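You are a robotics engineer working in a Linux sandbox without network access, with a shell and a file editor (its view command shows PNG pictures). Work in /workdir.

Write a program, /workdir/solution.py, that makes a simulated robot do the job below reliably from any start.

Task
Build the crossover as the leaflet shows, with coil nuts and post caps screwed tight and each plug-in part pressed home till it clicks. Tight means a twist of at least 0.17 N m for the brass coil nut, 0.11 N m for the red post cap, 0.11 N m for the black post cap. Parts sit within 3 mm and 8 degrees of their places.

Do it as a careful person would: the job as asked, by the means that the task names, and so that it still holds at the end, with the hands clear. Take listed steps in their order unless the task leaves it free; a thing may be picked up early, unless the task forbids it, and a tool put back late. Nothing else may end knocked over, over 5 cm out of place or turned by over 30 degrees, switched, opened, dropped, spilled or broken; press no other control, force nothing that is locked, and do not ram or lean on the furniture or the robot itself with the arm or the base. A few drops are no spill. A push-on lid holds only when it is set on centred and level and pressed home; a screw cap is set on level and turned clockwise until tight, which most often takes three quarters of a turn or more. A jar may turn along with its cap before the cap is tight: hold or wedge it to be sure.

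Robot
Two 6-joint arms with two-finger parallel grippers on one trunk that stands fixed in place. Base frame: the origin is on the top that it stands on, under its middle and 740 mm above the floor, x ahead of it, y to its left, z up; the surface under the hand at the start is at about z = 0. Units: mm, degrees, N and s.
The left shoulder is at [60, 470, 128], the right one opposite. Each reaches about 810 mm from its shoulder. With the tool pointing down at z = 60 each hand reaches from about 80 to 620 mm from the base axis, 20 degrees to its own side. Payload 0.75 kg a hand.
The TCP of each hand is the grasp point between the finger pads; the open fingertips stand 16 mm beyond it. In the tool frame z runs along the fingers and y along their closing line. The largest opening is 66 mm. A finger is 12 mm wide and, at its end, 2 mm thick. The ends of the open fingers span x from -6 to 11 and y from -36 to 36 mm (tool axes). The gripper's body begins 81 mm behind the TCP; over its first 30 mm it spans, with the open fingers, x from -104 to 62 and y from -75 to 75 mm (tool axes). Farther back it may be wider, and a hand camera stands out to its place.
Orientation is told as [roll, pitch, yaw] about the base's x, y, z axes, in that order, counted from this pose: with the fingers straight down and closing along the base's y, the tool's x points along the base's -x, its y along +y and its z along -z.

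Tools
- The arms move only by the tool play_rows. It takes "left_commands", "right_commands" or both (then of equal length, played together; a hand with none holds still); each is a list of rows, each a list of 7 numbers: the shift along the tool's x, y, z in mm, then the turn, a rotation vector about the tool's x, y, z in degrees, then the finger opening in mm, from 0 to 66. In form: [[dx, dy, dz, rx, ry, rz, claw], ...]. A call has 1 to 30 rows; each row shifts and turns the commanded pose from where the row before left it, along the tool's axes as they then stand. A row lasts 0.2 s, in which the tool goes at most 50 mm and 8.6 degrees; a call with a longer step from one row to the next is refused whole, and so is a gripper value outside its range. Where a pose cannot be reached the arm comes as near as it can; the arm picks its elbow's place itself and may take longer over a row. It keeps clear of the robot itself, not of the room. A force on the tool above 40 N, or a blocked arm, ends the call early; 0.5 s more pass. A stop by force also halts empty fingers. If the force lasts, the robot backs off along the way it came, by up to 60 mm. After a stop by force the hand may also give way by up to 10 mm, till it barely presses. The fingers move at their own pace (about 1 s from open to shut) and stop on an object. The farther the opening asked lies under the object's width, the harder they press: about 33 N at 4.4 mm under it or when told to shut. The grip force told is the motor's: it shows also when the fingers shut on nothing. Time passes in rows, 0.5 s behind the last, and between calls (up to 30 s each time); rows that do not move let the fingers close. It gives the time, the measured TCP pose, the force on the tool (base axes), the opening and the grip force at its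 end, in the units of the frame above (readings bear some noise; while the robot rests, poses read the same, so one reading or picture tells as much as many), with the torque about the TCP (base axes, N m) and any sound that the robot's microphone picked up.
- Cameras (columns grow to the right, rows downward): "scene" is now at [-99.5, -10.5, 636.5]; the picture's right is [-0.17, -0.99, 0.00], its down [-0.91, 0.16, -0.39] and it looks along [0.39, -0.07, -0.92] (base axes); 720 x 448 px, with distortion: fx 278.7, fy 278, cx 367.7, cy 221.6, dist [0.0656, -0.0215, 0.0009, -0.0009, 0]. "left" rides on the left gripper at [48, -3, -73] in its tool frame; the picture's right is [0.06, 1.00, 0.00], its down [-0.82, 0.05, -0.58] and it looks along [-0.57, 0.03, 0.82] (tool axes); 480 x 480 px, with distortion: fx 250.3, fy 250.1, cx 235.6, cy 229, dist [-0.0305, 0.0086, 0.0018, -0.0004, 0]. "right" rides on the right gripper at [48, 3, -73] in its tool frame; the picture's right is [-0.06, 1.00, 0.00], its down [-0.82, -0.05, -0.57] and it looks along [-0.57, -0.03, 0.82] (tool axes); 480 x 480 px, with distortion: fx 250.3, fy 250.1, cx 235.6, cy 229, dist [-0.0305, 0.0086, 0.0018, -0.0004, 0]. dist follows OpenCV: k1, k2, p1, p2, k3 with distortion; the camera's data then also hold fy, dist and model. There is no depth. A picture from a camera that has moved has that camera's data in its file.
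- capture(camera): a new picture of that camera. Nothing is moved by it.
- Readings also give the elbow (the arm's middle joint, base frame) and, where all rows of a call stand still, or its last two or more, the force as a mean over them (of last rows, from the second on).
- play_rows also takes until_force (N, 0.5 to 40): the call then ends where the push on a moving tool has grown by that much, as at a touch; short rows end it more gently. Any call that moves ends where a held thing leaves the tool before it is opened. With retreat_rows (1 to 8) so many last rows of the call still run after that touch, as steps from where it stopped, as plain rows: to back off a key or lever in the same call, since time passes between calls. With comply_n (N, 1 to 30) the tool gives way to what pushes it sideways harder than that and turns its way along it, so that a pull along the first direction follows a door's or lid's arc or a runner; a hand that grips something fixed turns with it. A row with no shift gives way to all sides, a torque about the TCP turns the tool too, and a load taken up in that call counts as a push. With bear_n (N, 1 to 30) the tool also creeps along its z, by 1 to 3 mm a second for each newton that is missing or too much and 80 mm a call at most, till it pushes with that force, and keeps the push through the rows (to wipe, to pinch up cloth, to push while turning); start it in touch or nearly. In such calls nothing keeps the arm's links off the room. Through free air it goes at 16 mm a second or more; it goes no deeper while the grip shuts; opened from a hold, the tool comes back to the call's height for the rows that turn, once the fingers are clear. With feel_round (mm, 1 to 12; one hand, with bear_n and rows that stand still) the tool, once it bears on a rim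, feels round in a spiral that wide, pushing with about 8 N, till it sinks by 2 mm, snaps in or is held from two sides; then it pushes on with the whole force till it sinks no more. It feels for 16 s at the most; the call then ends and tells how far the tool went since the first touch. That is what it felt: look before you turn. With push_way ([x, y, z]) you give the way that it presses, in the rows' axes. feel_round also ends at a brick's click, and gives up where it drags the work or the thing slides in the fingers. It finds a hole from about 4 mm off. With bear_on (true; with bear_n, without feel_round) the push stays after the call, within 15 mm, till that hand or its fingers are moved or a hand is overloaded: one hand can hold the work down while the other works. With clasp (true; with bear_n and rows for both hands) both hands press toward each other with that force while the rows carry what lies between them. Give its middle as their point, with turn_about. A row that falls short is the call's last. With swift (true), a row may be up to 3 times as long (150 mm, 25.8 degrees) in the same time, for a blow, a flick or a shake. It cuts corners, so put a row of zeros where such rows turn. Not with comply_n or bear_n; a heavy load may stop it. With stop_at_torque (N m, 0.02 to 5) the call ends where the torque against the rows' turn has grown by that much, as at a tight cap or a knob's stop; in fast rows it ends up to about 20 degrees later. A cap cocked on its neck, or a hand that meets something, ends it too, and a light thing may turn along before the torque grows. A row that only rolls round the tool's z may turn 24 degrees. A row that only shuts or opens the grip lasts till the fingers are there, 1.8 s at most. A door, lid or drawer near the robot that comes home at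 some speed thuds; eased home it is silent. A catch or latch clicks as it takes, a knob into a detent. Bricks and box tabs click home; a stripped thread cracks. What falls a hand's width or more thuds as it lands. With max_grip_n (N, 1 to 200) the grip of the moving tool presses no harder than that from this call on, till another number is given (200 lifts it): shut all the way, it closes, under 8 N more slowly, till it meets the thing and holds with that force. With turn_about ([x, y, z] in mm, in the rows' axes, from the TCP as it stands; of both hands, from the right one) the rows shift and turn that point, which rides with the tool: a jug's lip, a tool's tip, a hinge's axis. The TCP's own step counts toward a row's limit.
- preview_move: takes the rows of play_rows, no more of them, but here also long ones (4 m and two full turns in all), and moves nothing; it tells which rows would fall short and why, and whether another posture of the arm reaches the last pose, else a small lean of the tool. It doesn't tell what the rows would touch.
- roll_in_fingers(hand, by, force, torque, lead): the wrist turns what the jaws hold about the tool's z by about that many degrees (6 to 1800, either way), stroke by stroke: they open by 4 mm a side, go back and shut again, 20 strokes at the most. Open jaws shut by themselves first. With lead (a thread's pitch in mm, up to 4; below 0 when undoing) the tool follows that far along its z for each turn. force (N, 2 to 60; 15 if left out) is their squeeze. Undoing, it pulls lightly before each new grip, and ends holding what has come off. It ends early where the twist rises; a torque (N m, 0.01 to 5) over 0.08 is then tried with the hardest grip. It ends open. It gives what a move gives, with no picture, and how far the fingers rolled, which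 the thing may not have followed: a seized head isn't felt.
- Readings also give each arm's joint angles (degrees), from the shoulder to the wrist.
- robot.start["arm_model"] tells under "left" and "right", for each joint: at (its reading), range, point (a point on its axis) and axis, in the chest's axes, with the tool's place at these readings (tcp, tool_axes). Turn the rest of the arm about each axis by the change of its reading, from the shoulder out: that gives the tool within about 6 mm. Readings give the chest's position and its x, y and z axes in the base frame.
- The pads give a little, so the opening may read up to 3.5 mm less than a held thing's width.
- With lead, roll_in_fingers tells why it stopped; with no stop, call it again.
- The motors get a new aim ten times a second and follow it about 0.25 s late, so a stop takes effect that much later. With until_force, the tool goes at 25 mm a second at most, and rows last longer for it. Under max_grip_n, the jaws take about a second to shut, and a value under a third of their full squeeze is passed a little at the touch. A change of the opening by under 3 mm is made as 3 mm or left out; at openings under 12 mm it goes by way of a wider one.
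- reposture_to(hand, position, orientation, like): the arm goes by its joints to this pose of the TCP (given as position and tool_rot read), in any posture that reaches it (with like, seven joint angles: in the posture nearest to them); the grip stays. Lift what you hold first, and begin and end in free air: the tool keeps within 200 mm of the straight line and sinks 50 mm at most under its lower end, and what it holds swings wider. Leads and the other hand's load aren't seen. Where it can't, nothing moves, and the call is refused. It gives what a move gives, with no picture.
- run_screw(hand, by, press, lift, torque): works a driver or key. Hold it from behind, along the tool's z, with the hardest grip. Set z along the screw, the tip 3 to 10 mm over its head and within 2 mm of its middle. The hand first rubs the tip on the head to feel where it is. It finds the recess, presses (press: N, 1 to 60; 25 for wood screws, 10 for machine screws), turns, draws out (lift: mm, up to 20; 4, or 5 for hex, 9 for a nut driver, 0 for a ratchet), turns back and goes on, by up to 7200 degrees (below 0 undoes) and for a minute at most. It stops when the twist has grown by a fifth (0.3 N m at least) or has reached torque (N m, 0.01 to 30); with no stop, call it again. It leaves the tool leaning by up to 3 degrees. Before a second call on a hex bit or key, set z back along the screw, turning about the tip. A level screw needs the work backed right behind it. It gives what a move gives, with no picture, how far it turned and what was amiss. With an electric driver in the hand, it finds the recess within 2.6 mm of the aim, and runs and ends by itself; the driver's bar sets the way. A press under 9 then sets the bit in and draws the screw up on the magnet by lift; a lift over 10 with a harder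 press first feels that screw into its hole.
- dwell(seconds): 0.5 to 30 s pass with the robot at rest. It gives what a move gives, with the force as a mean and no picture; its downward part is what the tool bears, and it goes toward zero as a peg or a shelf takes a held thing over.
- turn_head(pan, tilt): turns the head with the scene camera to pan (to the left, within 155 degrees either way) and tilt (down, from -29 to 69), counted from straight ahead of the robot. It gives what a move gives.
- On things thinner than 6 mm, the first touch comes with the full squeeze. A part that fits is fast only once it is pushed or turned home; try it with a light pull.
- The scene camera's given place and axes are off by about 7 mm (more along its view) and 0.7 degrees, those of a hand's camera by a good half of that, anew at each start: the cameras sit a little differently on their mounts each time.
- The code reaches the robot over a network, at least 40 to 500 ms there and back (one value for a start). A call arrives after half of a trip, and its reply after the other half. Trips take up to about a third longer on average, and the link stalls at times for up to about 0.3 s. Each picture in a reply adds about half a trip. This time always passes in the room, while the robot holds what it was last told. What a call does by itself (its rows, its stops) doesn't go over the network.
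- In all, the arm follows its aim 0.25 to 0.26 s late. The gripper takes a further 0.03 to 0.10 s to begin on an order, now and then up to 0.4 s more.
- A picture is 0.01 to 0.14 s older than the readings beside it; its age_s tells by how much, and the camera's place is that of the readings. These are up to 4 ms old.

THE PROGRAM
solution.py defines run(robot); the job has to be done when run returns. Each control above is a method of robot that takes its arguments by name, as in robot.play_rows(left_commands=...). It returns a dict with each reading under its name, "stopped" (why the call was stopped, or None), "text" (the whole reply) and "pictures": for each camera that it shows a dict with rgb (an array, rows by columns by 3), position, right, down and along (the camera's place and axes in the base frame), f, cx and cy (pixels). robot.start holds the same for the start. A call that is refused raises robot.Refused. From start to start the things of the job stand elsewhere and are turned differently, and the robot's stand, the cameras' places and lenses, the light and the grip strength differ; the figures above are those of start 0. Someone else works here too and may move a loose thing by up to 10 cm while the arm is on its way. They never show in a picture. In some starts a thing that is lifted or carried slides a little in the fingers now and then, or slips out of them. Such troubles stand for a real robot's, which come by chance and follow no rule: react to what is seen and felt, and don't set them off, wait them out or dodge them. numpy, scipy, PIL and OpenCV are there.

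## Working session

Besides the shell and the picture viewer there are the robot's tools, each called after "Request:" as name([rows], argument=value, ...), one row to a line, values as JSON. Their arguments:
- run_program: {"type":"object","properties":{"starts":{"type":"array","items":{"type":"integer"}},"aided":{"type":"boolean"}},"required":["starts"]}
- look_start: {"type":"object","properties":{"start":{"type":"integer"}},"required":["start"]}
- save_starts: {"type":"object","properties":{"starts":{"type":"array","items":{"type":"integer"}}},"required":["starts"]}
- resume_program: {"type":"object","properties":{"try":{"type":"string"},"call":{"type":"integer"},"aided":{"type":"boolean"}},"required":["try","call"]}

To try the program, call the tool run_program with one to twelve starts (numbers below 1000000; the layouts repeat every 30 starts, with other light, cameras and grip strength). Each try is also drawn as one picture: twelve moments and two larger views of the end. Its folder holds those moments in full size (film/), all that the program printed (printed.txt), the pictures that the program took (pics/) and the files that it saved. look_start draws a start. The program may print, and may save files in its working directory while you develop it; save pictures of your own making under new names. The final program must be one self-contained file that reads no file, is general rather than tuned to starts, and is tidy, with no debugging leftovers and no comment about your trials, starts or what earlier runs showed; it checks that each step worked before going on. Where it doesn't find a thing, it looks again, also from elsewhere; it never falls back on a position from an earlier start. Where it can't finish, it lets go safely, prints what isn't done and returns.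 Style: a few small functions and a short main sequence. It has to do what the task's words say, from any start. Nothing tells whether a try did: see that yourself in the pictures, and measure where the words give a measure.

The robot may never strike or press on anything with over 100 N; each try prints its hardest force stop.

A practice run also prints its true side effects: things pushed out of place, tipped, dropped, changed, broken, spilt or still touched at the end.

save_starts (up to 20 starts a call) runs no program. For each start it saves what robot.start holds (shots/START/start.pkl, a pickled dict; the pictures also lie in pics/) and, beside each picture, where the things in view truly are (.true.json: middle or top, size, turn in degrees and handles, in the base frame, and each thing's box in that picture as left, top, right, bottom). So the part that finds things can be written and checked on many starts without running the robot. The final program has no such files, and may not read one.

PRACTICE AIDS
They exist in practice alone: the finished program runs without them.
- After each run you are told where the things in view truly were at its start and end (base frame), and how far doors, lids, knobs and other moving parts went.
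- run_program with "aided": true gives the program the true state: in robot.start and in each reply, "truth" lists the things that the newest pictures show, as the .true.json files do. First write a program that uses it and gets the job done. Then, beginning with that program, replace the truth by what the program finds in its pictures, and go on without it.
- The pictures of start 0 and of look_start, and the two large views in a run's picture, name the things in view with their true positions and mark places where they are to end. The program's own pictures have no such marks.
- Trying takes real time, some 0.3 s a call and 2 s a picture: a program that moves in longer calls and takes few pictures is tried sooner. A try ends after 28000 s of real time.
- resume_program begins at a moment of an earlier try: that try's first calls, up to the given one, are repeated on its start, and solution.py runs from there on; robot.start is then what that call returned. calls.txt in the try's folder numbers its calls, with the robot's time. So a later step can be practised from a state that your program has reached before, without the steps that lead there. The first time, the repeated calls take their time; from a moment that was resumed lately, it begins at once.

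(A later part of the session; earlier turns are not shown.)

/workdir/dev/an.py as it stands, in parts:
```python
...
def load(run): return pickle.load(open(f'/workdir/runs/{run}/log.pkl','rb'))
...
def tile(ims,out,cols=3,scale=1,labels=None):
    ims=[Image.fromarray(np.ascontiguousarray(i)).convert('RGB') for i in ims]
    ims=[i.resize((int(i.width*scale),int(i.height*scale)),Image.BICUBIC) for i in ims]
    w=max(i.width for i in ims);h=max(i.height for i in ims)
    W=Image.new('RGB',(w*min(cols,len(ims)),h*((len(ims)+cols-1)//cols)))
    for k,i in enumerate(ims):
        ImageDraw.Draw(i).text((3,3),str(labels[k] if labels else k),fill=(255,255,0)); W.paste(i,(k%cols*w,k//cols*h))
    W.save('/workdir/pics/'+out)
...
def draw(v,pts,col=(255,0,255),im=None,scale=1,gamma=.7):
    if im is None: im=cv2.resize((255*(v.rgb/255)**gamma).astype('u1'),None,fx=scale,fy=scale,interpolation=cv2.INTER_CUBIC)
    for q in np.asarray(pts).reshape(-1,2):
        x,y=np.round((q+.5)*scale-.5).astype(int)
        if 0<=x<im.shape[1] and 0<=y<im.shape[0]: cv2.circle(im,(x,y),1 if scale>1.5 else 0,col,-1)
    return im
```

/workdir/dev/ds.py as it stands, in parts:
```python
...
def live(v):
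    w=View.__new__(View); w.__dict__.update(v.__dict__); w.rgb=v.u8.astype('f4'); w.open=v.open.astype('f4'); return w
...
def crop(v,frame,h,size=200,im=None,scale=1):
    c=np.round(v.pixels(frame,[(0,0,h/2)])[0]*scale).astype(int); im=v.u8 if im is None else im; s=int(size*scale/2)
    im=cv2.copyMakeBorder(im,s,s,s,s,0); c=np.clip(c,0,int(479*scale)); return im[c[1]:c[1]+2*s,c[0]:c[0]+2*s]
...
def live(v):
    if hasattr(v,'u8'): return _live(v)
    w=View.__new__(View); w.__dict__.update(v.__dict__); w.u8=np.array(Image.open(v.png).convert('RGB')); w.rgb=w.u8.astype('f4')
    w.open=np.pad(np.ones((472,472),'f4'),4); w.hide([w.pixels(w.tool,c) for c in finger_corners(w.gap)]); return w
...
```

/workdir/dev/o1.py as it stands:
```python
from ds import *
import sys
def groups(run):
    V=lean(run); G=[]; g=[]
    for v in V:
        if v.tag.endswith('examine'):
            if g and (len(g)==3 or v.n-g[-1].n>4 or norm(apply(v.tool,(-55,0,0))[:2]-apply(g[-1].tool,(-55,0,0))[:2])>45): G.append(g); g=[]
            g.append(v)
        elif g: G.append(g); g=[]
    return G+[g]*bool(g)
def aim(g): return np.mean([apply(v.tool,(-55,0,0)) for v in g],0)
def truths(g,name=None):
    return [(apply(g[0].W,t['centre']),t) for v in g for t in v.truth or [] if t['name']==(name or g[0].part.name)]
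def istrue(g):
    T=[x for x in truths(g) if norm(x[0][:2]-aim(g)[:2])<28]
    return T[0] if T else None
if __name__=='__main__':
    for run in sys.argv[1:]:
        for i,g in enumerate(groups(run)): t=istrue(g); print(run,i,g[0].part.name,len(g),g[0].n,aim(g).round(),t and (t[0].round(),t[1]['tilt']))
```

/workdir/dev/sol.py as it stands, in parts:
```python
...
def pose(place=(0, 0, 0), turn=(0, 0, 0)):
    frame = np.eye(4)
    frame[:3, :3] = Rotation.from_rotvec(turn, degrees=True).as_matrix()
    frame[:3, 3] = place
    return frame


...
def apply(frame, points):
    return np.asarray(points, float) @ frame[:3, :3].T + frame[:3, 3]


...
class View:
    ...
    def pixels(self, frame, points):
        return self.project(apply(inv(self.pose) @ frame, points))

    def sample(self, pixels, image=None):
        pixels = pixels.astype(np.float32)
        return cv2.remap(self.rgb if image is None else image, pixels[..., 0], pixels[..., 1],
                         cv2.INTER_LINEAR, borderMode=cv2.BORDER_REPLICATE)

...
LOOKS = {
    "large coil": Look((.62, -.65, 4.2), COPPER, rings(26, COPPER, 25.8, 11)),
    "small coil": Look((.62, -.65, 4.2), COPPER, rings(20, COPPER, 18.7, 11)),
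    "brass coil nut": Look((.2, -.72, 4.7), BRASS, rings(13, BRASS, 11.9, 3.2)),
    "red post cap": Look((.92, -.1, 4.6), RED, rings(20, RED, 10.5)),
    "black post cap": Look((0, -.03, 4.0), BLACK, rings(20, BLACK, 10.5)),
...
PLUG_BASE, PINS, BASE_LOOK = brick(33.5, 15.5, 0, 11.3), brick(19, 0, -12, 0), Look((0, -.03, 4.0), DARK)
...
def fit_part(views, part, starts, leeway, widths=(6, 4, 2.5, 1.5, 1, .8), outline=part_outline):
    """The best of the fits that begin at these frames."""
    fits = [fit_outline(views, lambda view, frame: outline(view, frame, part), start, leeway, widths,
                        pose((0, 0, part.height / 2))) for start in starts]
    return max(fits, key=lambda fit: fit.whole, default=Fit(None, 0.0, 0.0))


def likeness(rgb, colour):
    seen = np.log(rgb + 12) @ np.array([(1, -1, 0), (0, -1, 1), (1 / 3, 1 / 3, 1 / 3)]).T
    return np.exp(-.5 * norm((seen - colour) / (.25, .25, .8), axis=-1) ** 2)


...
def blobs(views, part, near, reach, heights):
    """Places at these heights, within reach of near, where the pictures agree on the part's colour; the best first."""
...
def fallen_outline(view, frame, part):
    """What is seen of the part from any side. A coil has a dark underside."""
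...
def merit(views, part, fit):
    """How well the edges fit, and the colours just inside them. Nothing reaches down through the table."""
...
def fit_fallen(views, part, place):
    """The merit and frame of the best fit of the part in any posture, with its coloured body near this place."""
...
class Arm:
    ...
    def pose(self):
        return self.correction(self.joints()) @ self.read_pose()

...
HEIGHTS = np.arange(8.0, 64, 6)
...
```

```bash
cd /workdir; for s in 130 136 145; do echo == $s; grep -E "went wrong|Stopped|Not done|!!|Traceback|Error|TROUBLE|TEST|FLIPPED|dropping|candidate|hunt|fallen|hand_over|lay_aside|creep|\*\*|install|slip_in|grasp" runs/035_start$s/printed.txt | cut -c1-200 | head -75; done
```

```text
== 130
TEST flip large coil
[38]     grasp l large coil/L1 -> None [  0.    0.   21.1   0.  179.7   0. ]
[53]    hand_over l large coil/L1 -> r
[61]     creep r -> 12.5
FLIPPED [{'name': 'large coil', 'centre': [271.0, 50.0, 35.0], 'size': [54.0, 54.0, 26.0], 'yaw': 180.0, 'tilt': 180, 'foot_top_z': [22.0, 48.0]}]
A step went wrong: (test) go on to hunt.
        merit [0.29 0.43]        candidate [371.68 251.49   8.  ] off truth [ 97.11 200.69 -27.  ] tilt 180
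        merit [0.18 0.32]        candidate [ 287.68 -204.51   32.  ] off truth [  13.11 -255.31   -3.  ] tilt 180
        merit [0.19 0.39]        candidate [ 221.68 -284.51   20.  ] off truth [ -52.89 -335.31  -15.  ] tilt 180
        merit [0.19 0.39]        candidate [ 285.68 -290.51   20.  ] off truth [  11.11 -341.31  -15.  ] tilt 180
        merit [0.]        candidate [ 309.68 -292.51    8.  ] off truth [  35.11 -343.31  -27.  ] tilt 180
        merit [0.]        candidate [ 343.68 -240.51    8.  ] off truth [  69.11 -291.31  -27.  ] tilt 180
        merit [0.55 0.65]        candidate [271.68  49.49   8.  ] off truth [ -2.89  -1.31 -27.  ] tilt 180 centre err [-0.89  0.27  0.28] tilt 170
        merit [0.15 0.42]        candidate [241.68 131.49  20.  ] off truth [-32.89  80.69 -15.  ] tilt 180
        merit [0.14 0.34]        candidate [303.68 339.49   8.  ] off truth [ 29.11 288.69 -27.  ] tilt 180
[170]     hunt large coil/L1 -> l [272.   52.6  48.1  83.9 148.4  -3.3]
[170]     pick_fallen l large coil/L1 -> False
[191]      creep l -> -1.1
[195]     pick_fallen l large coil/L1 -> True
[210]     hand_over l large coil/L1 -> r
[226]      creep r -> 8.1
[240]      grasp l large coil/L1 -> None [  0.2   0.   21.5   0.  179.9   0. ]
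[248]      slip_in l -> True
[252]    install large coil/L1 -> None
TEST flip brass coil nut
TROUBLE the brass coil nut is no longer where it was
== 136
TEST drop small coil
[38]      grasp l small coil/L2 -> None [ -0.6   0.   19.5   0.  179.9   0. ]
   dropping at row 6 of 16
A step went wrong: the small coil is not in the fingers.
      !! MOVED small coil [400.0, 239.0, 15.0] -> [383.0, 203.0, 21.0] yaw -90.0 -90.0 tilt 18 []
        merit [0.41 0.45]        candidate [383.11 314.43   8.  ] off truth [ 10.63 119.62 -13.  ] tilt 18
        merit [0.75 0.82]        candidate [375.11 188.43   8.  ] off truth [  2.63  -6.38 -13.  ] tilt 18 centre err [ 0.18 -0.74 -0.52] tilt 18
[103]     hunt small coil/L2 -> l [ 372.5  191.    11.    -3.4  -26.3 -169. ]
[110]      grasp l small coil/L2 -> None [ -0.1   0.   20.3   0.  179.7   0. ]
[119]      creep l -> 11.6
[131]      grasp r small coil/L2 -> None [ -0.7   0.   20.9   0.  179.7   0. ]
[141]      slip_in r -> True
[145]    install small coil/L2 -> None
TEST drop green resistor
[154]      grasp r green resistor/R2 -> None [ -0.1   0.   20.6   0.  179.9   0. ]
   dropping at row 5 of 15
A step went wrong: the green resistor is not in the fingers.
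      !! MOVED green resistor [266.0, -201.0, 24.0] -> [317.0, -125.0, 9.0] yaw -93.0 124.0 tilt 109 []
        merit [0.65 0.7 ]        candidate [ 297.91 -144.97    8.  ] off truth [ -8.57 -11.77  -1.  ] tilt 109 centre err [-2.16 -0.39  3.86] tilt 123
[210]     hunt green resistor/R2 -> r [ 308.  -130.8   15.8  105.8  -65.7  -24.1]
[226]      creep r -> 17.6
[229]     pick_fallen r green resistor/R2 -> False
[245]      creep r -> 23.3
[248]     pick_fallen r green resistor/R2 -> False
A step went wrong: there was no room to take the green resistor where it lay.
        merit [0.67 0.71]        candidate [ 297.63 -143.1     8.  ] off truth [-8.86 -9.91 -1.  ] tilt 109 centre err [-2.24  0.19  4.17] tilt 122
[303]     hunt green resistor/R2 -> r [ 308.  -130.2   16.1  102.5  -69.4  -22.8]
[320]      creep r -> 18.9
[323]     pick_fallen r green resistor/R2 -> False
[339]      creep r -> 22.2
[342]     pick_fallen r green resistor/R2 -> False
A step went wrong: there was no room to take the green resistor where it lay.
        merit [0.69 0.73]        candidate [ 297.58 -142.93    8.  ] off truth [-8.91 -9.74 -1.  ] tilt 109 centre err [-2.36 -0.25  4.45] tilt 123
[396]     hunt green resistor/R2 -> r [ 307.8 -130.6   16.4  105.2  -66.9  -23.3]
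[409]      creep r -> 23.2
[412]     pick_fallen r green resistor/R2 -> False
[428]      creep r -> 18.2
[431]     pick_fallen r green resistor/R2 -> False
A step went wrong: there was no room to take the green resistor where it lay.
A step went wrong: the green resistor is no longer where it was.
TROUBLE the green resistor could not be fitted
== 145
TEST drop red post cap
[39]      grasp l red post cap/IN+ -> None [ -0.6   0.   20.7   0.  179.8   0. ]
   dropping at row 4 of 13
A step went wrong: the red post cap is not in the fingers.
      !! MOVED red post cap [193.0, 250.0, 15.0] -> [198.0, 264.0, 15.0] yaw -86.0 -10.0 tilt 90 []
        merit [0.47 0.58]        candidate [205.62 253.87  20.  ] off truth [ 0.19 -1.07  5.  ] tilt 90 centre err [0.67 0.18 0.34] tilt 28
        merit [0.49 0.56]        candidate [ 163.62 -290.13   44.  ] off truth [ -41.81 -545.07   29.  ] tilt 90 centre err [ -41.34 -534.18   30.89] tilt 19
        merit [0.43 0.51]        candidate [199.62 121.87   8.  ] off truth [  -5.81 -133.07   -7.  ] tilt 90
        merit [0.33 0.5 ]        candidate [257.62 403.87   8.  ] off truth [ 52.19 148.93  -7.  ] tilt 90
        merit [0.]        candidate [189.62 151.87  56.  ] off truth [ -15.81 -103.07   41.  ] tilt 90
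        merit [0.18 0.45]        candidate [325.62 243.87   8.  ] off truth [120.19 -11.07  -7.  ] tilt 90
        merit [0.18 0.48]        candidate [309.62 325.87  20.  ] off truth [104.19  70.93   5.  ] tilt 90
        merit [0.16 0.43]        candidate [343.62 329.87  32.  ] off truth [138.19  74.93  17.  ] tilt 90
        merit [0.]        candidate [349.62 249.87  20.  ] off truth [144.19  -5.07   5.  ] tilt 90
[144]     hunt red post cap/IN+ -> r [ 160.8 -279.6   36.5   -3.9   18.9   -9.1]
A step went wrong: the red post cap is no longer where it was.
        merit [0.49 0.61]        candidate [205.52 254.07  20.  ] off truth [ 0.09 -0.87  5.  ] tilt 90 centre err [ 1.07  0.12 -0.53] tilt 25
        merit [0.]        candidate [ 163.52 -285.93   56.  ] off truth [ -41.91 -540.87   41.  ] tilt 90
        merit [0.44 0.52]        candidate [199.52 122.07   8.  ] off truth [  -5.91 -132.87   -7.  ] tilt 90
        merit [0.18 0.46]        candidate [325.52 244.07   8.  ] off truth [120.09 -10.87  -7.  ] tilt 90
        merit [0.]        candidate [187.52 152.07  56.  ] off truth [ -17.91 -102.87   41.  ] tilt 90
        merit [0.18 0.48]        candidate [309.52 326.07  20.  ] off truth [104.09  71.13   5.  ] tilt 90
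        merit [0.16 0.42]        candidate [343.52 330.07  32.  ] off truth [138.09  75.13  17.  ] tilt 90
        merit [0.17 0.42]        candidate [347.52 250.07  20.  ] off truth [142.09  -4.87   5.  ] tilt 90
[242]     hunt red post cap/IN+ -> l [210.7 254.5   5.4  -0.  -24.8 -14.1]
A step went wrong: the left hand cannot reach [179. 258.  74.].
        merit [0.48 0.59]        candidate [205.63 255.76  20.  ] off truth [0.2  0.82 5.  ] tilt 90 centre err [ 0.94 -0.06 -0.49] tilt 25
        merit [0.46 0.5 ]        candidate [ 163.63 -284.24   44.  ] off truth [ -41.8  -539.18   29.  ] tilt 90
        merit [0.42 0.49]        candidate [199.63 121.76   8.  ] off truth [  -5.8  -133.18   -7.  ] tilt 90
        merit [0.]        candidate [189.63 151.76  56.  ] off truth [ -15.8  -103.18   41.  ] tilt 90
        merit [0.18 0.45]        candidate [325.63 243.76   8.  ] off truth [120.2  -11.18  -7.  ] tilt 90
        merit [0.18 0.48]        candidate [309.63 325.76  20.  ] off truth [104.2   70.82   5.  ] tilt 90
        merit [0.15 0.4 ]        candidate [343.63 327.76  32.  ] off truth [138.2   72.82  17.  ] tilt 90
        merit [0.16 0.43]        candidate [349.63 241.76  20.  ] off truth [144.2  -13.18   5.  ] tilt 90
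[338]     hunt red post cap/IN+ -> l [210.6 254.2   5.5 -12.2 -22.8  36.4]
A step went wrong: the left hand cannot reach [179. 260.  74.].
[394]      grasp l red post cap/IN+ -> None [   0.4    0.    20.1   -0.  -179.8   -0. ]
[403]      slip_in l -> True
A step went wrong: the red post cap is not on IN+.
TROUBLE the red post cap could not be fitted
TEST drop orange fuse
[422]      grasp r orange fuse/F1 -> None [ -0.5   0.   21.2   0.  179.9   0. ]
   dropping at row 9 of 13
A step went wrong: the orange fuse is not in the fingers.
      !! MOVED orange fuse [219.0, -195.0, 27.0] -> [187.0, -122.0, 23.0] yaw -90.0 56.0 tilt 123 []
        merit [0.63 0.72]        candidate [ 199.24 -145.76   20.  ] off truth [  4.81 -14.7   -3.  ] tilt 123 centre err [ 0.74  0.05 -0.86] tilt 122
[478]     hunt orange fuse/F1 -> r [ 193.  -125.    26.1   86.8 -115.8   76.9]
[478]     pick_fallen r orange fuse/F1 -> False
[478]     pick_fallen r orange fuse/F1 -> False
A step went wrong: there was no room to take the orange fuse where it lay.
        merit [0.63 0.72]        candidate [ 199.1  -143.93   20.  ] off truth [  4.67 -12.87  -3.  ] tilt 123 centre err [ 0.7  -0.05 -0.66] tilt 122
[534]     hunt orange fuse/F1 -> r [ 193.  -125.1   26.3   98.6   73.4  -19.9]
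[534]     pick_fallen r orange fuse/F1 -> False
[534]     pick_fallen r orange fuse/F1 -> False
A step went wrong: there was no room to take the orange fuse where it lay.
        merit [0.63 0.73]        candidate [ 200.78 -142.72   20.  ] off truth [  6.34 -11.66  -3.  ] tilt 123 centre err [ 0.84 -0.09 -0.63] tilt 122
[590]     hunt orange fuse/F1 -> r [ 193.3 -125.2   26.4   85.5 -116.8   75.7]
[590]     pick_fallen r orange fuse/F1 -> False
[590]     pick_fallen r orange fuse/F1 -> False
A step went wrong: there was no room to take the orange fuse where it lay.
A step went wrong: the orange fuse is no longer where it was.
TROUBLE the orange fuse could not be fitted
```

```bash
cd /workdir; for s in 131 133 134; do echo == $s; grep -E "went wrong|Stopped|Not done|!!|Traceback|Error|TROUBLE|dropping|candidate|fallen|hand_over|lay_aside|creep|\*\*|install|slip_in" runs/035_start$s/printed.txt | cut -c1-170 | head -45; done; cd dev; cat > o2.py <<'E'
from o1 import *
ims=[];lab=[]
for run,name,k in [('035_start136','green resistor',0),('035_start145','red post cap',0),('035_start145','orange fuse',0)]:
    g=[g for g in groups(run) if g[0].part.name==name and istrue(g)][k]; c,t=istrue(g); W=[live(v) for v in g]; part=g[0].part
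    m,f=fit_fallen(W,part,blobs(W,part,aim(g),16,HEIGHTS)[0])
    for w in W: ims.append(crop(w,pose(c),0,130,draw(w,w.pixels(f,fallen_outline(w,f,part)[::2,:3]),scale=3,gamma=.7),3)); lab.append(f'{run} {m:.2f}')
tile(ims,'t1.png',3,1,lab)
E
python3 o2.py
```

```text
== 131
   dropping at row 4 of 16
A step went wrong: the white resistor is not in the fingers.
        merit [0.64 0.84]        candidate [ 360.53 -210.93   44.  ] off truth [-3.62 -0.16 19.  ] tilt 0 centre err [-1.09 -0.6  -0.49] tilt 0
[120]      slip_in r -> True
[122]      ** click_home ['heard: snap']
[125]    install white resistor/R1 -> None
   dropping at row 3 of 13
A step went wrong: the orange fuse is not in the fingers.
      !! MOVED orange fuse [300.0, -201.0, 27.0] -> [314.0, -126.0, 8.0] yaw -94.0 68.0 tilt 90 []
        merit [0.61 0.68]        candidate [ 328.39 -137.13    8.  ] off truth [12.24 -5.36  0.  ] tilt 90 centre err [-2.13  1.1   0.72] tilt 100
[212]      creep r -> 15.7
[215]     pick_fallen r orange fuse/F1 -> False
[237]      creep r -> 0.4
[241]     pick_fallen r orange fuse/F1 -> True
[253]      creep r -> 10.2
[257]     lay_aside r orange fuse/F1 -> None
A step went wrong: there was no room to take the orange fuse where it lay.
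      !! MOVED orange fuse [314.0, -126.0, 8.0] -> [232.0, -70.0, 30.0] yaw 68.0 90.0 tilt 90 []
        merit [0.71 0.78]        candidate [246.65 -77.24  32.  ] off truth [12.5  -1.47  2.  ] tilt 90 centre err [-0.48  0.34  0.73] tilt 87
[330]      creep r -> -2.7
[334]     pick_fallen r orange fuse/F1 -> True
      !! MOVED orange fuse [232.0, -70.0, 30.0] -> [335.0, 16.0, 177.0] yaw 90.0 -180.0 tilt 53 ['hand_over', 'close_in', 'refit']
[350]     hand_over r orange fuse/F1 -> l
[365]      slip_in l -> True
[367]      ** click_home ['heard: snap']
[370]    install orange fuse/F1 -> None
== 133
   dropping at row 12 of 20
A step went wrong: the yellow capacitor is not in the fingers.
      !! MOVED yellow capacitor [270.0, -300.0, 27.0] -> [331.0, -176.0, 21.0] yaw -96.0 -136.0 tilt 89 []
        merit [0.58 0.7 ]        candidate [ 328.63 -171.94   20.  ] off truth [-6.94  6.86 -1.  ] tilt 89 centre err [ 0.75 -0.49  2.19] tilt 96
[117]      creep r -> 0.2
[121]     pick_fallen r yellow capacitor/C3 -> True
      !! MOVED yellow capacitor [331.0, -176.0, 21.0] -> [338.0, 16.0, 191.0] yaw -136.0 180.0 tilt 38 ['hand_over', 'close_in', 'refit']
[139]     hand_over r yellow capacitor/C3 -> l
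[154]      slip_in l -> True
[157]      ** click_home ['heard: snap']
[160]    install yellow capacitor/C3 -> None
   dropping at row 5 of 15
A step went wrong: the green resistor is not in the fingers.
      !! MOVED green resistor [217.0, -213.0, 24.0] -> [274.0, -144.0, 8.0] yaw -96.0 -69.0 tilt 90 []
        merit [0.73 0.78]        candidate [ 290.16 -141.77    8.  ] off truth [11.59  5.04  0.  ] tilt 90 centre err [ 0.1  -0.38  0.66] tilt 90
[245]      creep r -> 8.9
[248]     pick_fallen r green resistor/R2 -> False
[267]      creep r -> -2.5
[271]     pick_fallen r green resistor/R2 -> True
[286]      creep r -> 8.9
[290]     lay_aside r green resistor/R2 -> None
A step went wrong: there was no room to take the green resistor where it lay.
      !! MOVED green resistor [274.0, -144.0, 8.0] -> [231.0, -70.0, 30.0] yaw -69.0 -90.0 tilt 90 []
        merit [0.62 0.68]        candidate [248.66 -76.17  32.  ] off truth [13.1  -3.36  2.  ] tilt 90 centre err [0.59 0.13 0.09] tilt 89
[363]      creep r -> -2.7
[367]     pick_fallen r green resistor/R2 -> True
      !! MOVED green resistor [231.0, -70.0, 30.0] -> [335.0, 7.0, 181.0] yaw -90.0 0.0 tilt 46 ['hand_over', 'close_in', 'refit']
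[385]     hand_over r green resistor/R2 -> l
[399]      slip_in l -> False
[410]      slip_in l -> False
[419]      slip_in l -> True
[420]      ** click_home ['heard: snap']
[423]    install green resistor/R2 -> None
== 134
   dropping at row 6 of 17
A step went wrong: the large coil is not in the fingers.
      !! MOVED large coil [398.0, 290.0, 18.0] -> [398.0, 277.0, 18.0] yaw -84.0 -83.0 tilt 0 []
        merit [0.77 0.84]        candidate [391.76 276.98   8.  ] off truth [  0.18  -1.73 -10.  ] tilt 0 centre err [-0.09 -0.08 -1.18] tilt 0
[121]      slip_in l -> True
[125]    install large coil/L1 -> None
   dropping at row 8 of 16
A step went wrong: the brass coil nut is not in the fingers.
        merit [0.61 0.68]        candidate [327.53 203.19  20.  ] off truth [-1.05  0.48  8.  ] tilt 0 centre err [-0.18 -1.13 -2.19] tilt 0
[215]      slip_in l -> True
[262]      ** screw_home ['stopped in row 5 (left hand): the torque grew by the amount asked; the commanded pose is now the measured one']
[278]    install brass coil nut/L1 -> None
   dropping at row 12 of 20
A step went wrong: the blue plug-in capacitor is not in the fingers.
      !! MOVED blue plug-in capacitor [403.0, -346.0, 37.0] -> [373.0, -128.0, 32.0] yaw -94.0 -118.0 tilt 90 []
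        merit [0.68 0.74]        candidate [ 357.84 -121.45   32.  ] off truth [-8.74  4.84  0.  ] tilt 90 centre err [0.35 0.25 0.38] tilt 90
[368]      creep r -> -1.5
[372]     pick_fallen r blue plug-in capacitor/C1 -> True
      !! MOVED blue plug-in capacitor [373.0, -128.0, 32.0] -> [347.0, 15.0, 184.0] yaw -118.0 178.0 tilt 46 ['hand_over', 'close_in', 'refit']
[388]     hand_over r blue plug-in capacitor/C1 -> l
[400]      slip_in l -> True
[402]      ** click_home ['heard: snap']
[405]    install blue plug-in capacitor/C1 -> None
```

View /workdir/pics/t1.png

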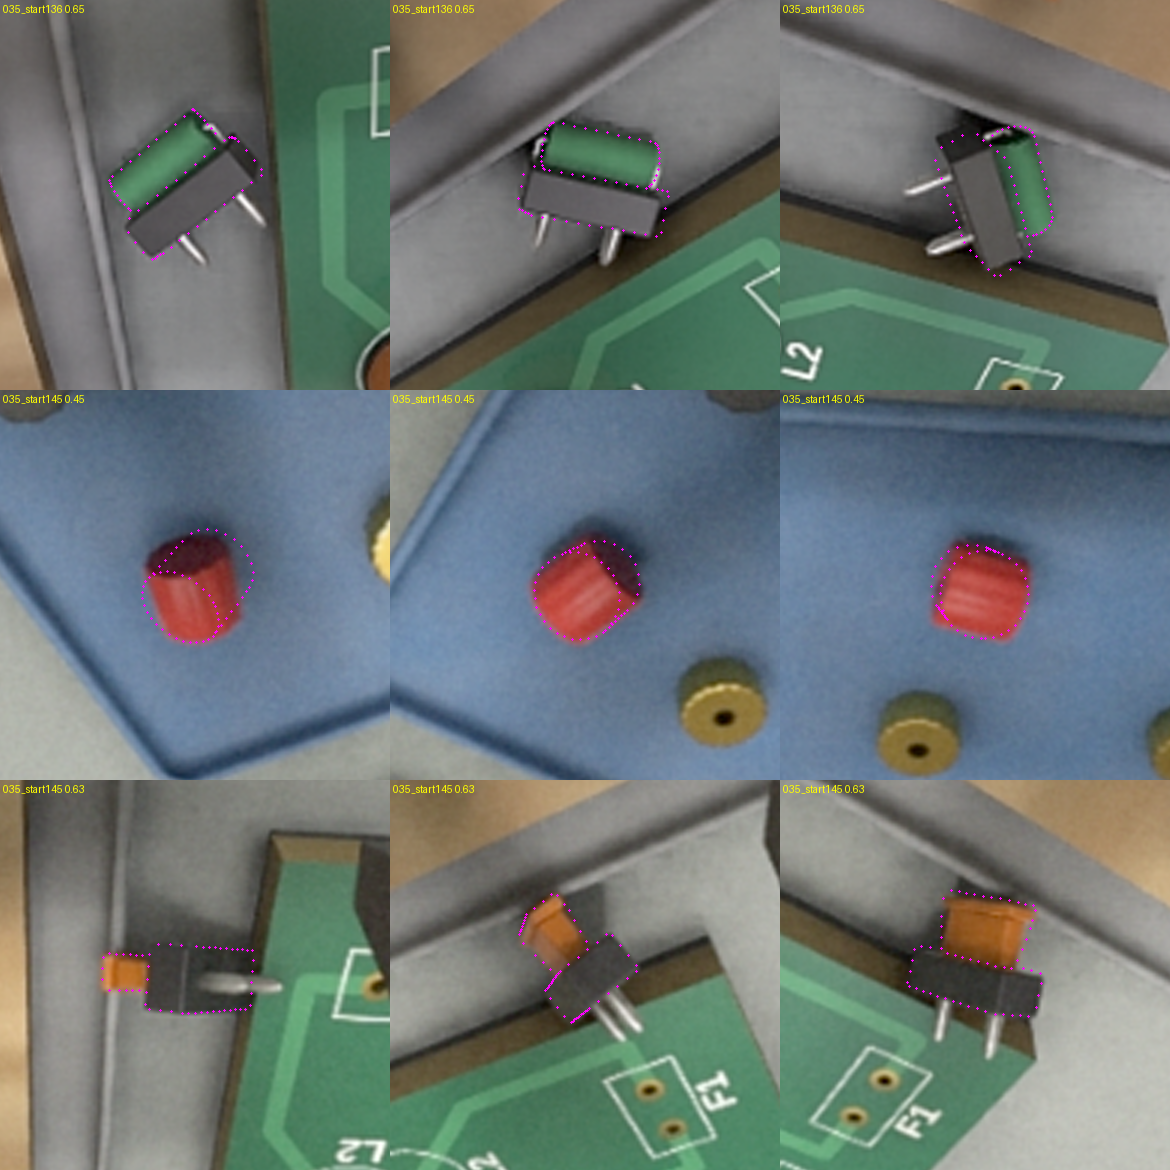

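```bash
cd /workdir/dev; cat > o2.py <<'E'
from o1 import *
ims=[];lab=[]
G=[g for g in groups('035_start145') if g[0].part.name=='red post cap' and istrue(g)][:1]+[groups('032_start100')[1],groups('032_start103')[0]]
for g in G:
    c,t=istrue(g); W=[live(v) for v in g]; part=g[0].part
    F=[fit_part(W,part,[pose(c,(0,0,y))@pose(turn=(90,0,0))@pose((0,0,-10))],(6,6,6,15,15,15),(5,3,2,1.5,1.2,1),fallen_outline) for y in range(0,360,20)]
    F=[f for f in F if abs(f.frame[2,2])<.3]; f=max(F,key=lambda f:f.whole); print(f.whole,merit(W,part,f),f.frame[2,2])
    for w in W: ims.append(crop(w,pose(c),0,90,draw(w,w.pixels(f.frame,fallen_outline(w,f.frame,part)[::2,:3]),scale=4,gamma=.7),4))
tile(ims,'t1.png',3,1)
E
python3 o2.py
```

```text
0.6543335545998205 0.4517374307693533 0.01016032064630507
0.7268014975717946 0.5792830686177529 -0.05516774110127015
0.7241566292014089 0.6280497791793671 0.021900458244110303
```

```bash
cd /workdir/dev; cat > o5.py <<'E'
from o1 import *
REC=[]; _m=sol.merit
def mm(views,part,fit):
    r=_m(views,part,fit)
    if r>0:
        O=[fallen_outline(v,fit.frame,part) for v in views]
        rgb=np.vstack([v.sample(v.pixels(fit.frame,o[:,:3]-3*o[:,6:9])[None])[0] for v,o in zip(views,O)]); O=np.vstack(O)
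        REC.append((fit.whole,fit.frame,[rgb[(O[:,9:12]==l.contrast).all(1)] for l in (LOOKS[part.name],BASE_LOOK)]))
        return fit.whole*min(np.percentile(likeness(z,l.colour),70) for z,l in zip(REC[-1][2],(LOOKS[part.name],BASE_LOOK)) if len(z))**.3
    return r
sol.merit=mm; out=[]
for run in sys.argv[2:]:
    seen=[]
    for i,g in enumerate(groups(run)):
        part=g[0].part; a=aim(g)
        if len(g)<2 or a[0]>g[0].board[0,3]+110 or any(n==part.name and norm(a-b)<12 for n,b in seen): continue
        seen.append((part.name,a)); W=[live(v) for v in g]; P=blobs(W,part,a,16,HEIGHTS)
        if not len(P): continue
        REC.clear(); m,f=fit_fallen(W,part,P[0]); t=istrue(g); out.append((run,i,part.name,t,m,f,REC[-23:]))
        if t or m>.45: print(run,i,part.name,'whole %.2f merit %.2f'%(REC[-1][0],m),*(['TRUE err',apply(f,(0,0,(part.height-(12 if part.kind=='plug' else 0))/2))-t[0],'tilt %.0f'%np.degrees(np.arccos(min(1,f[2,2]))),t[1]['tilt']] if t else []),flush=True)
pickle.dump(out,open(sys.argv[1],'wb'))
E
(OMP_NUM_THREADS=1 timeout 570 python3 o5.py o5a.pkl $(cd ../runs; ls -d 033_* 035_*) > o1.txt 2>&1 &  OMP_NUM_THREADS=1 timeout 570 python3 o5.py o5b.pkl $(cd ../runs; ls -d 032_*) > o2.txt 2>&1; wait); cat o1.txt o2.txt
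```

```text
033_start130 6 large coil whole 0.78 merit 0.74 TRUE err [ 0.15 -0.52 -0.14] tilt 177 180
033_start130 24 brass coil nut whole 0.72 merit 0.69 TRUE err [-0.62 -0.45 -0.56] tilt 0 0
033_start131 0 white resistor whole 0.69 merit 0.67 TRUE err [-0.21 -0.12 -1.18] tilt 85 90
033_start131 3 orange fuse whole 0.73 merit 0.64 TRUE err [-0.2  -0.67 -0.42] tilt 72 73
033_start133 0 yellow capacitor whole 0.79 merit 0.70 TRUE err [-0.06 -0.26  1.38] tilt 87 89
033_start134 0 black post cap whole 0.71 merit 0.70 TRUE err [ 0.51 -0.35  0.38] tilt 176 180
033_start134 1 red capacitor whole 0.72 merit 0.63 TRUE err [-0.08 -0.3  -0.36] tilt 72 72
033_start136 1 small coil whole 0.84 merit 0.81 TRUE err [0.3  0.3  0.35] tilt 0 0
033_start136 3 small coil whole 0.84 merit 0.81 TRUE err [ 0.75 -0.08 -0.  ] tilt 0 0
033_start136 6 green resistor whole 0.78 merit 0.76 TRUE err [-0.13 -1.    0.13] tilt 90 90
033_start145 0 red post cap whole 0.64 merit 0.61 TRUE err [-0.64 -1.6  -0.04] tilt 0 0
033_start145 3 orange fuse whole 0.78 merit 0.75 TRUE err [-0.97 -0.56  0.97] tilt 88 90
035_start130 6 large coil whole 0.67 merit 0.64 TRUE err [-0.71  0.06  0.22] tilt 172 180
035_start131 0 white resistor whole 0.84 merit 0.67 TRUE err [-1.09 -0.6  -0.49] tilt 0 0
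035_start131 1 orange fuse whole 0.68 merit 0.64 TRUE err [-2.12  1.09  0.65] tilt 100 90
035_start131 2 orange fuse whole 0.78 merit 0.75 TRUE err [-0.48  0.33  0.77] tilt 87 90
035_start133 0 yellow capacitor whole 0.72 merit 0.65 TRUE err [ 0.91 -0.36  1.18] tilt 89 89
035_start133 1 green resistor whole 0.78 merit 0.76 TRUE err [ 0.09 -0.38  0.67] tilt 91 90
035_start133 2 green resistor whole 0.67 merit 0.65 TRUE err [0.58 0.13 0.09] tilt 89 90
035_start134 0 large coil whole 0.83 merit 0.80 TRUE err [-0.1  -0.08 -1.17] tilt 0 0
035_start134 1 brass coil nut whole 0.68 merit 0.66 TRUE err [-0.18 -1.07 -2.2 ] tilt 0 0
035_start134 2 blue plug-in capacitor whole 0.74 merit 0.71 TRUE err [0.35 0.25 0.38] tilt 90 90
035_start136 1 small coil whole 0.82 merit 0.79 TRUE err [ 0.17 -0.75 -0.52] tilt 18 18
035_start136 2 green resistor whole 0.69 merit 0.68 TRUE err [-2.14 -0.39  3.83] tilt 123 109
035_start145 0 red post cap whole 0.57 merit 0.48 TRUE err [ 0.81  0.02 -0.05] tilt 28 90
035_start145 1 red post cap whole 0.56 merit 0.54
035_start145 2 red post cap whole 0.52 merit 0.51
035_start145 25 orange fuse whole 0.72 merit 0.68 TRUE err [ 0.76  0.06 -0.87] tilt 122 123
032_start100 0 red post cap whole 0.73 merit 0.69 TRUE err [ 1.56 -1.4   1.07] tilt 0 0
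032_start100 1 red post cap whole 0.73 merit 0.61 TRUE err [ 0.1  -0.03  2.25] tilt 93 90
032_start100 3 green resistor whole 0.63 merit 0.62 TRUE err [-0.81  0.02  1.16] tilt 94 90
032_start101 0 black post cap whole 0.75 merit 0.73 TRUE err [ 0.11 -1.02 -0.22] tilt 0 0
032_start101 1 orange fuse whole 0.54 merit 0.50
032_start101 3 orange fuse whole 0.73 merit 0.70 TRUE err [-0.1  -0.07  0.45] tilt 69 72
032_start101 4 orange fuse whole 0.56 merit 0.52
032_start101 5 orange fuse whole 0.54 merit 0.46
032_start103 0 black post cap whole 0.72 merit 0.70 TRUE err [ 0.1  -0.37  0.86] tilt 91 90
032_start103 2 red capacitor whole 0.84 merit 0.65 TRUE err [0.88 0.41 0.95] tilt 0 0
032_start104 0 red post cap whole 0.73 merit 0.68 TRUE err [-0.88  0.2   0.61] tilt 0 0
032_start104 1 blue plug-in capacitor whole 0.78 merit 0.75 TRUE err [-0.01 -0.69 -0.35] tilt 100 100
032_start106 0 red post cap whole 0.77 merit 0.74 TRUE err [-0.6  -2.13 -0.21] tilt 0 0
032_start106 1 red post cap whole 0.74 merit 0.71 TRUE err [ 1.01 -1.16 -0.39] tilt 0 0
032_start106 17 green resistor whole 0.56 merit 0.50
032_start106 19 green resistor whole 0.64 merit 0.63 TRUE err [-0.02 -0.12  0.63] tilt 105 109
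032_start107 0 red post cap whole 0.74 merit 0.73 TRUE err [-0.72 -1.64  0.23] tilt 0 0
032_start107 1 blue plug-in capacitor whole 0.70 merit 0.66 TRUE err [-0.19 -0.54  1.99] tilt 89 90
```

```bash
cd /workdir/dev; cat > o6.py <<'E'
from ds import *
D=pickle.load(open('o5a.pkl','rb'))+pickle.load(open('o5b.pkl','rb'))
def col(name,Z,f): return min(f(likeness(z,l.colour)) for z,l in zip(Z,(LOOKS[name],BASE_LOOK)) if len(z))
for run,i,name,t,m,f,R in D:
    if not R: continue
    w,fr,Z=max(R[-7:],key=lambda r:r[0]*min(1,col(name,r[2],np.mean)/.3)**.5)
    if t or w>.5: print('T' if t else '-',run,i,name,'whole %.2f mean %.2f p70 %.2f'%(w,col(name,Z,np.mean),col(name,Z,lambda x:np.percentile(x,70))),'tilt %.0f'%np.degrees(np.arccos(min(1,fr[2,2]))),t[1]['tilt'] if t else '')
E
python3 o6.py | sort -k1,1 -s
```

```text
- 033_start130 0 large coil whole 0.52 mean 0.24 p70 0.30 tilt 169 
- 035_start145 1 red post cap whole 0.56 mean 0.65 p70 0.88 tilt 161 
- 035_start145 2 red post cap whole 0.52 mean 0.58 p70 0.94 tilt 127 
- 032_start100 13 green resistor whole 0.54 mean 0.35 p70 0.46 tilt 128 
- 032_start101 1 orange fuse whole 0.57 mean 0.30 p70 0.57 tilt 84 
- 032_start101 4 orange fuse whole 0.57 mean 0.35 p70 0.64 tilt 154 
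- 032_start101 5 orange fuse whole 0.54 mean 0.34 p70 0.56 tilt 109 
- 032_start101 12 orange fuse whole 0.52 mean 0.30 p70 0.47 tilt 94 
- 032_start106 17 green resistor whole 0.56 mean 0.55 p70 0.67 tilt 46 
- 032_start106 38 green resistor whole 0.50 mean 0.10 p70 0.17 tilt 135 
T 033_start130 6 large coil whole 0.79 mean 0.51 p70 0.81 tilt 177 180
T 033_start130 24 brass coil nut whole 0.72 mean 0.68 p70 0.87 tilt 4 0
T 033_start131 0 white resistor whole 0.69 mean 0.73 p70 0.90 tilt 85 90
T 033_start131 3 orange fuse whole 0.73 mean 0.49 p70 0.63 tilt 72 73
T 033_start133 0 yellow capacitor whole 0.79 mean 0.53 p70 0.66 tilt 87 89
T 033_start134 0 black post cap whole 0.71 mean 0.74 p70 0.95 tilt 176 180
T 033_start134 1 red capacitor whole 0.72 mean 0.52 p70 0.64 tilt 72 72
T 033_start136 1 small coil whole 0.84 mean 0.74 p70 0.90 tilt 1 0
T 033_start136 3 small coil whole 0.84 mean 0.73 p70 0.89 tilt 1 0
T 033_start136 6 green resistor whole 0.78 mean 0.79 p70 0.94 tilt 90 90
T 033_start145 0 red post cap whole 0.64 mean 0.67 p70 0.85 tilt 173 0
T 033_start145 3 orange fuse whole 0.78 mean 0.69 p70 0.88 tilt 88 90
T 035_start130 6 large coil whole 0.67 mean 0.53 p70 0.85 tilt 172 180
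T 035_start131 0 white resistor whole 0.84 mean 0.40 p70 0.46 tilt 0 0
T 035_start131 1 orange fuse whole 0.68 mean 0.69 p70 0.80 tilt 100 90
T 035_start131 2 orange fuse whole 0.78 mean 0.73 p70 0.89 tilt 87 90
T 035_start133 0 yellow capacitor whole 0.72 mean 0.51 p70 0.70 tilt 89 89
T 035_start133 1 green resistor whole 0.78 mean 0.81 p70 0.92 tilt 91 90
T 035_start133 2 green resistor whole 0.67 mean 0.75 p70 0.89 tilt 89 90
T 035_start134 0 large coil whole 0.84 mean 0.75 p70 0.87 tilt 1 0
T 035_start134 1 brass coil nut whole 0.68 mean 0.70 p70 0.88 tilt 2 0
T 035_start134 2 blue plug-in capacitor whole 0.74 mean 0.76 p70 0.90 tilt 90 90
T 035_start136 1 small coil whole 0.82 mean 0.72 p70 0.86 tilt 18 18
T 035_start136 2 green resistor whole 0.69 mean 0.77 p70 0.92 tilt 81 109
T 035_start145 0 red post cap whole 0.57 mean 0.48 p70 0.59 tilt 152 90
T 035_start145 25 orange fuse whole 0.72 mean 0.65 p70 0.83 tilt 122 123
T 032_start100 0 red post cap whole 0.73 mean 0.56 p70 0.82 tilt 172 0
T 032_start100 1 red post cap whole 0.73 mean 0.47 p70 0.56 tilt 93 90
T 032_start100 3 green resistor whole 0.63 mean 0.72 p70 0.97 tilt 94 90
T 032_start101 0 black post cap whole 0.75 mean 0.77 p70 0.92 tilt 175 0
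T 032_start101 3 orange fuse whole 0.73 mean 0.70 p70 0.85 tilt 69 72
T 032_start103 0 black post cap whole 0.72 mean 0.62 p70 0.88 tilt 91 90
T 032_start103 2 red capacitor whole 0.84 mean 0.29 p70 0.43 tilt 1 0
T 032_start104 0 red post cap whole 0.73 mean 0.60 p70 0.81 tilt 176 0
T 032_start104 1 blue plug-in capacitor whole 0.78 mean 0.73 p70 0.89 tilt 100 100
T 032_start106 0 red post cap whole 0.77 mean 0.65 p70 0.88 tilt 173 0
T 032_start106 1 red post cap whole 0.74 mean 0.60 p70 0.86 tilt 173 0
T 032_start106 19 green resistor whole 0.64 mean 0.83 p70 0.93 tilt 105 109
T 032_start107 0 red post cap whole 0.74 mean 0.67 p70 0.93 tilt 172 0
T 032_start107 1 blue plug-in capacitor whole 0.70 mean 0.64 p70 0.85 tilt 89 90
```

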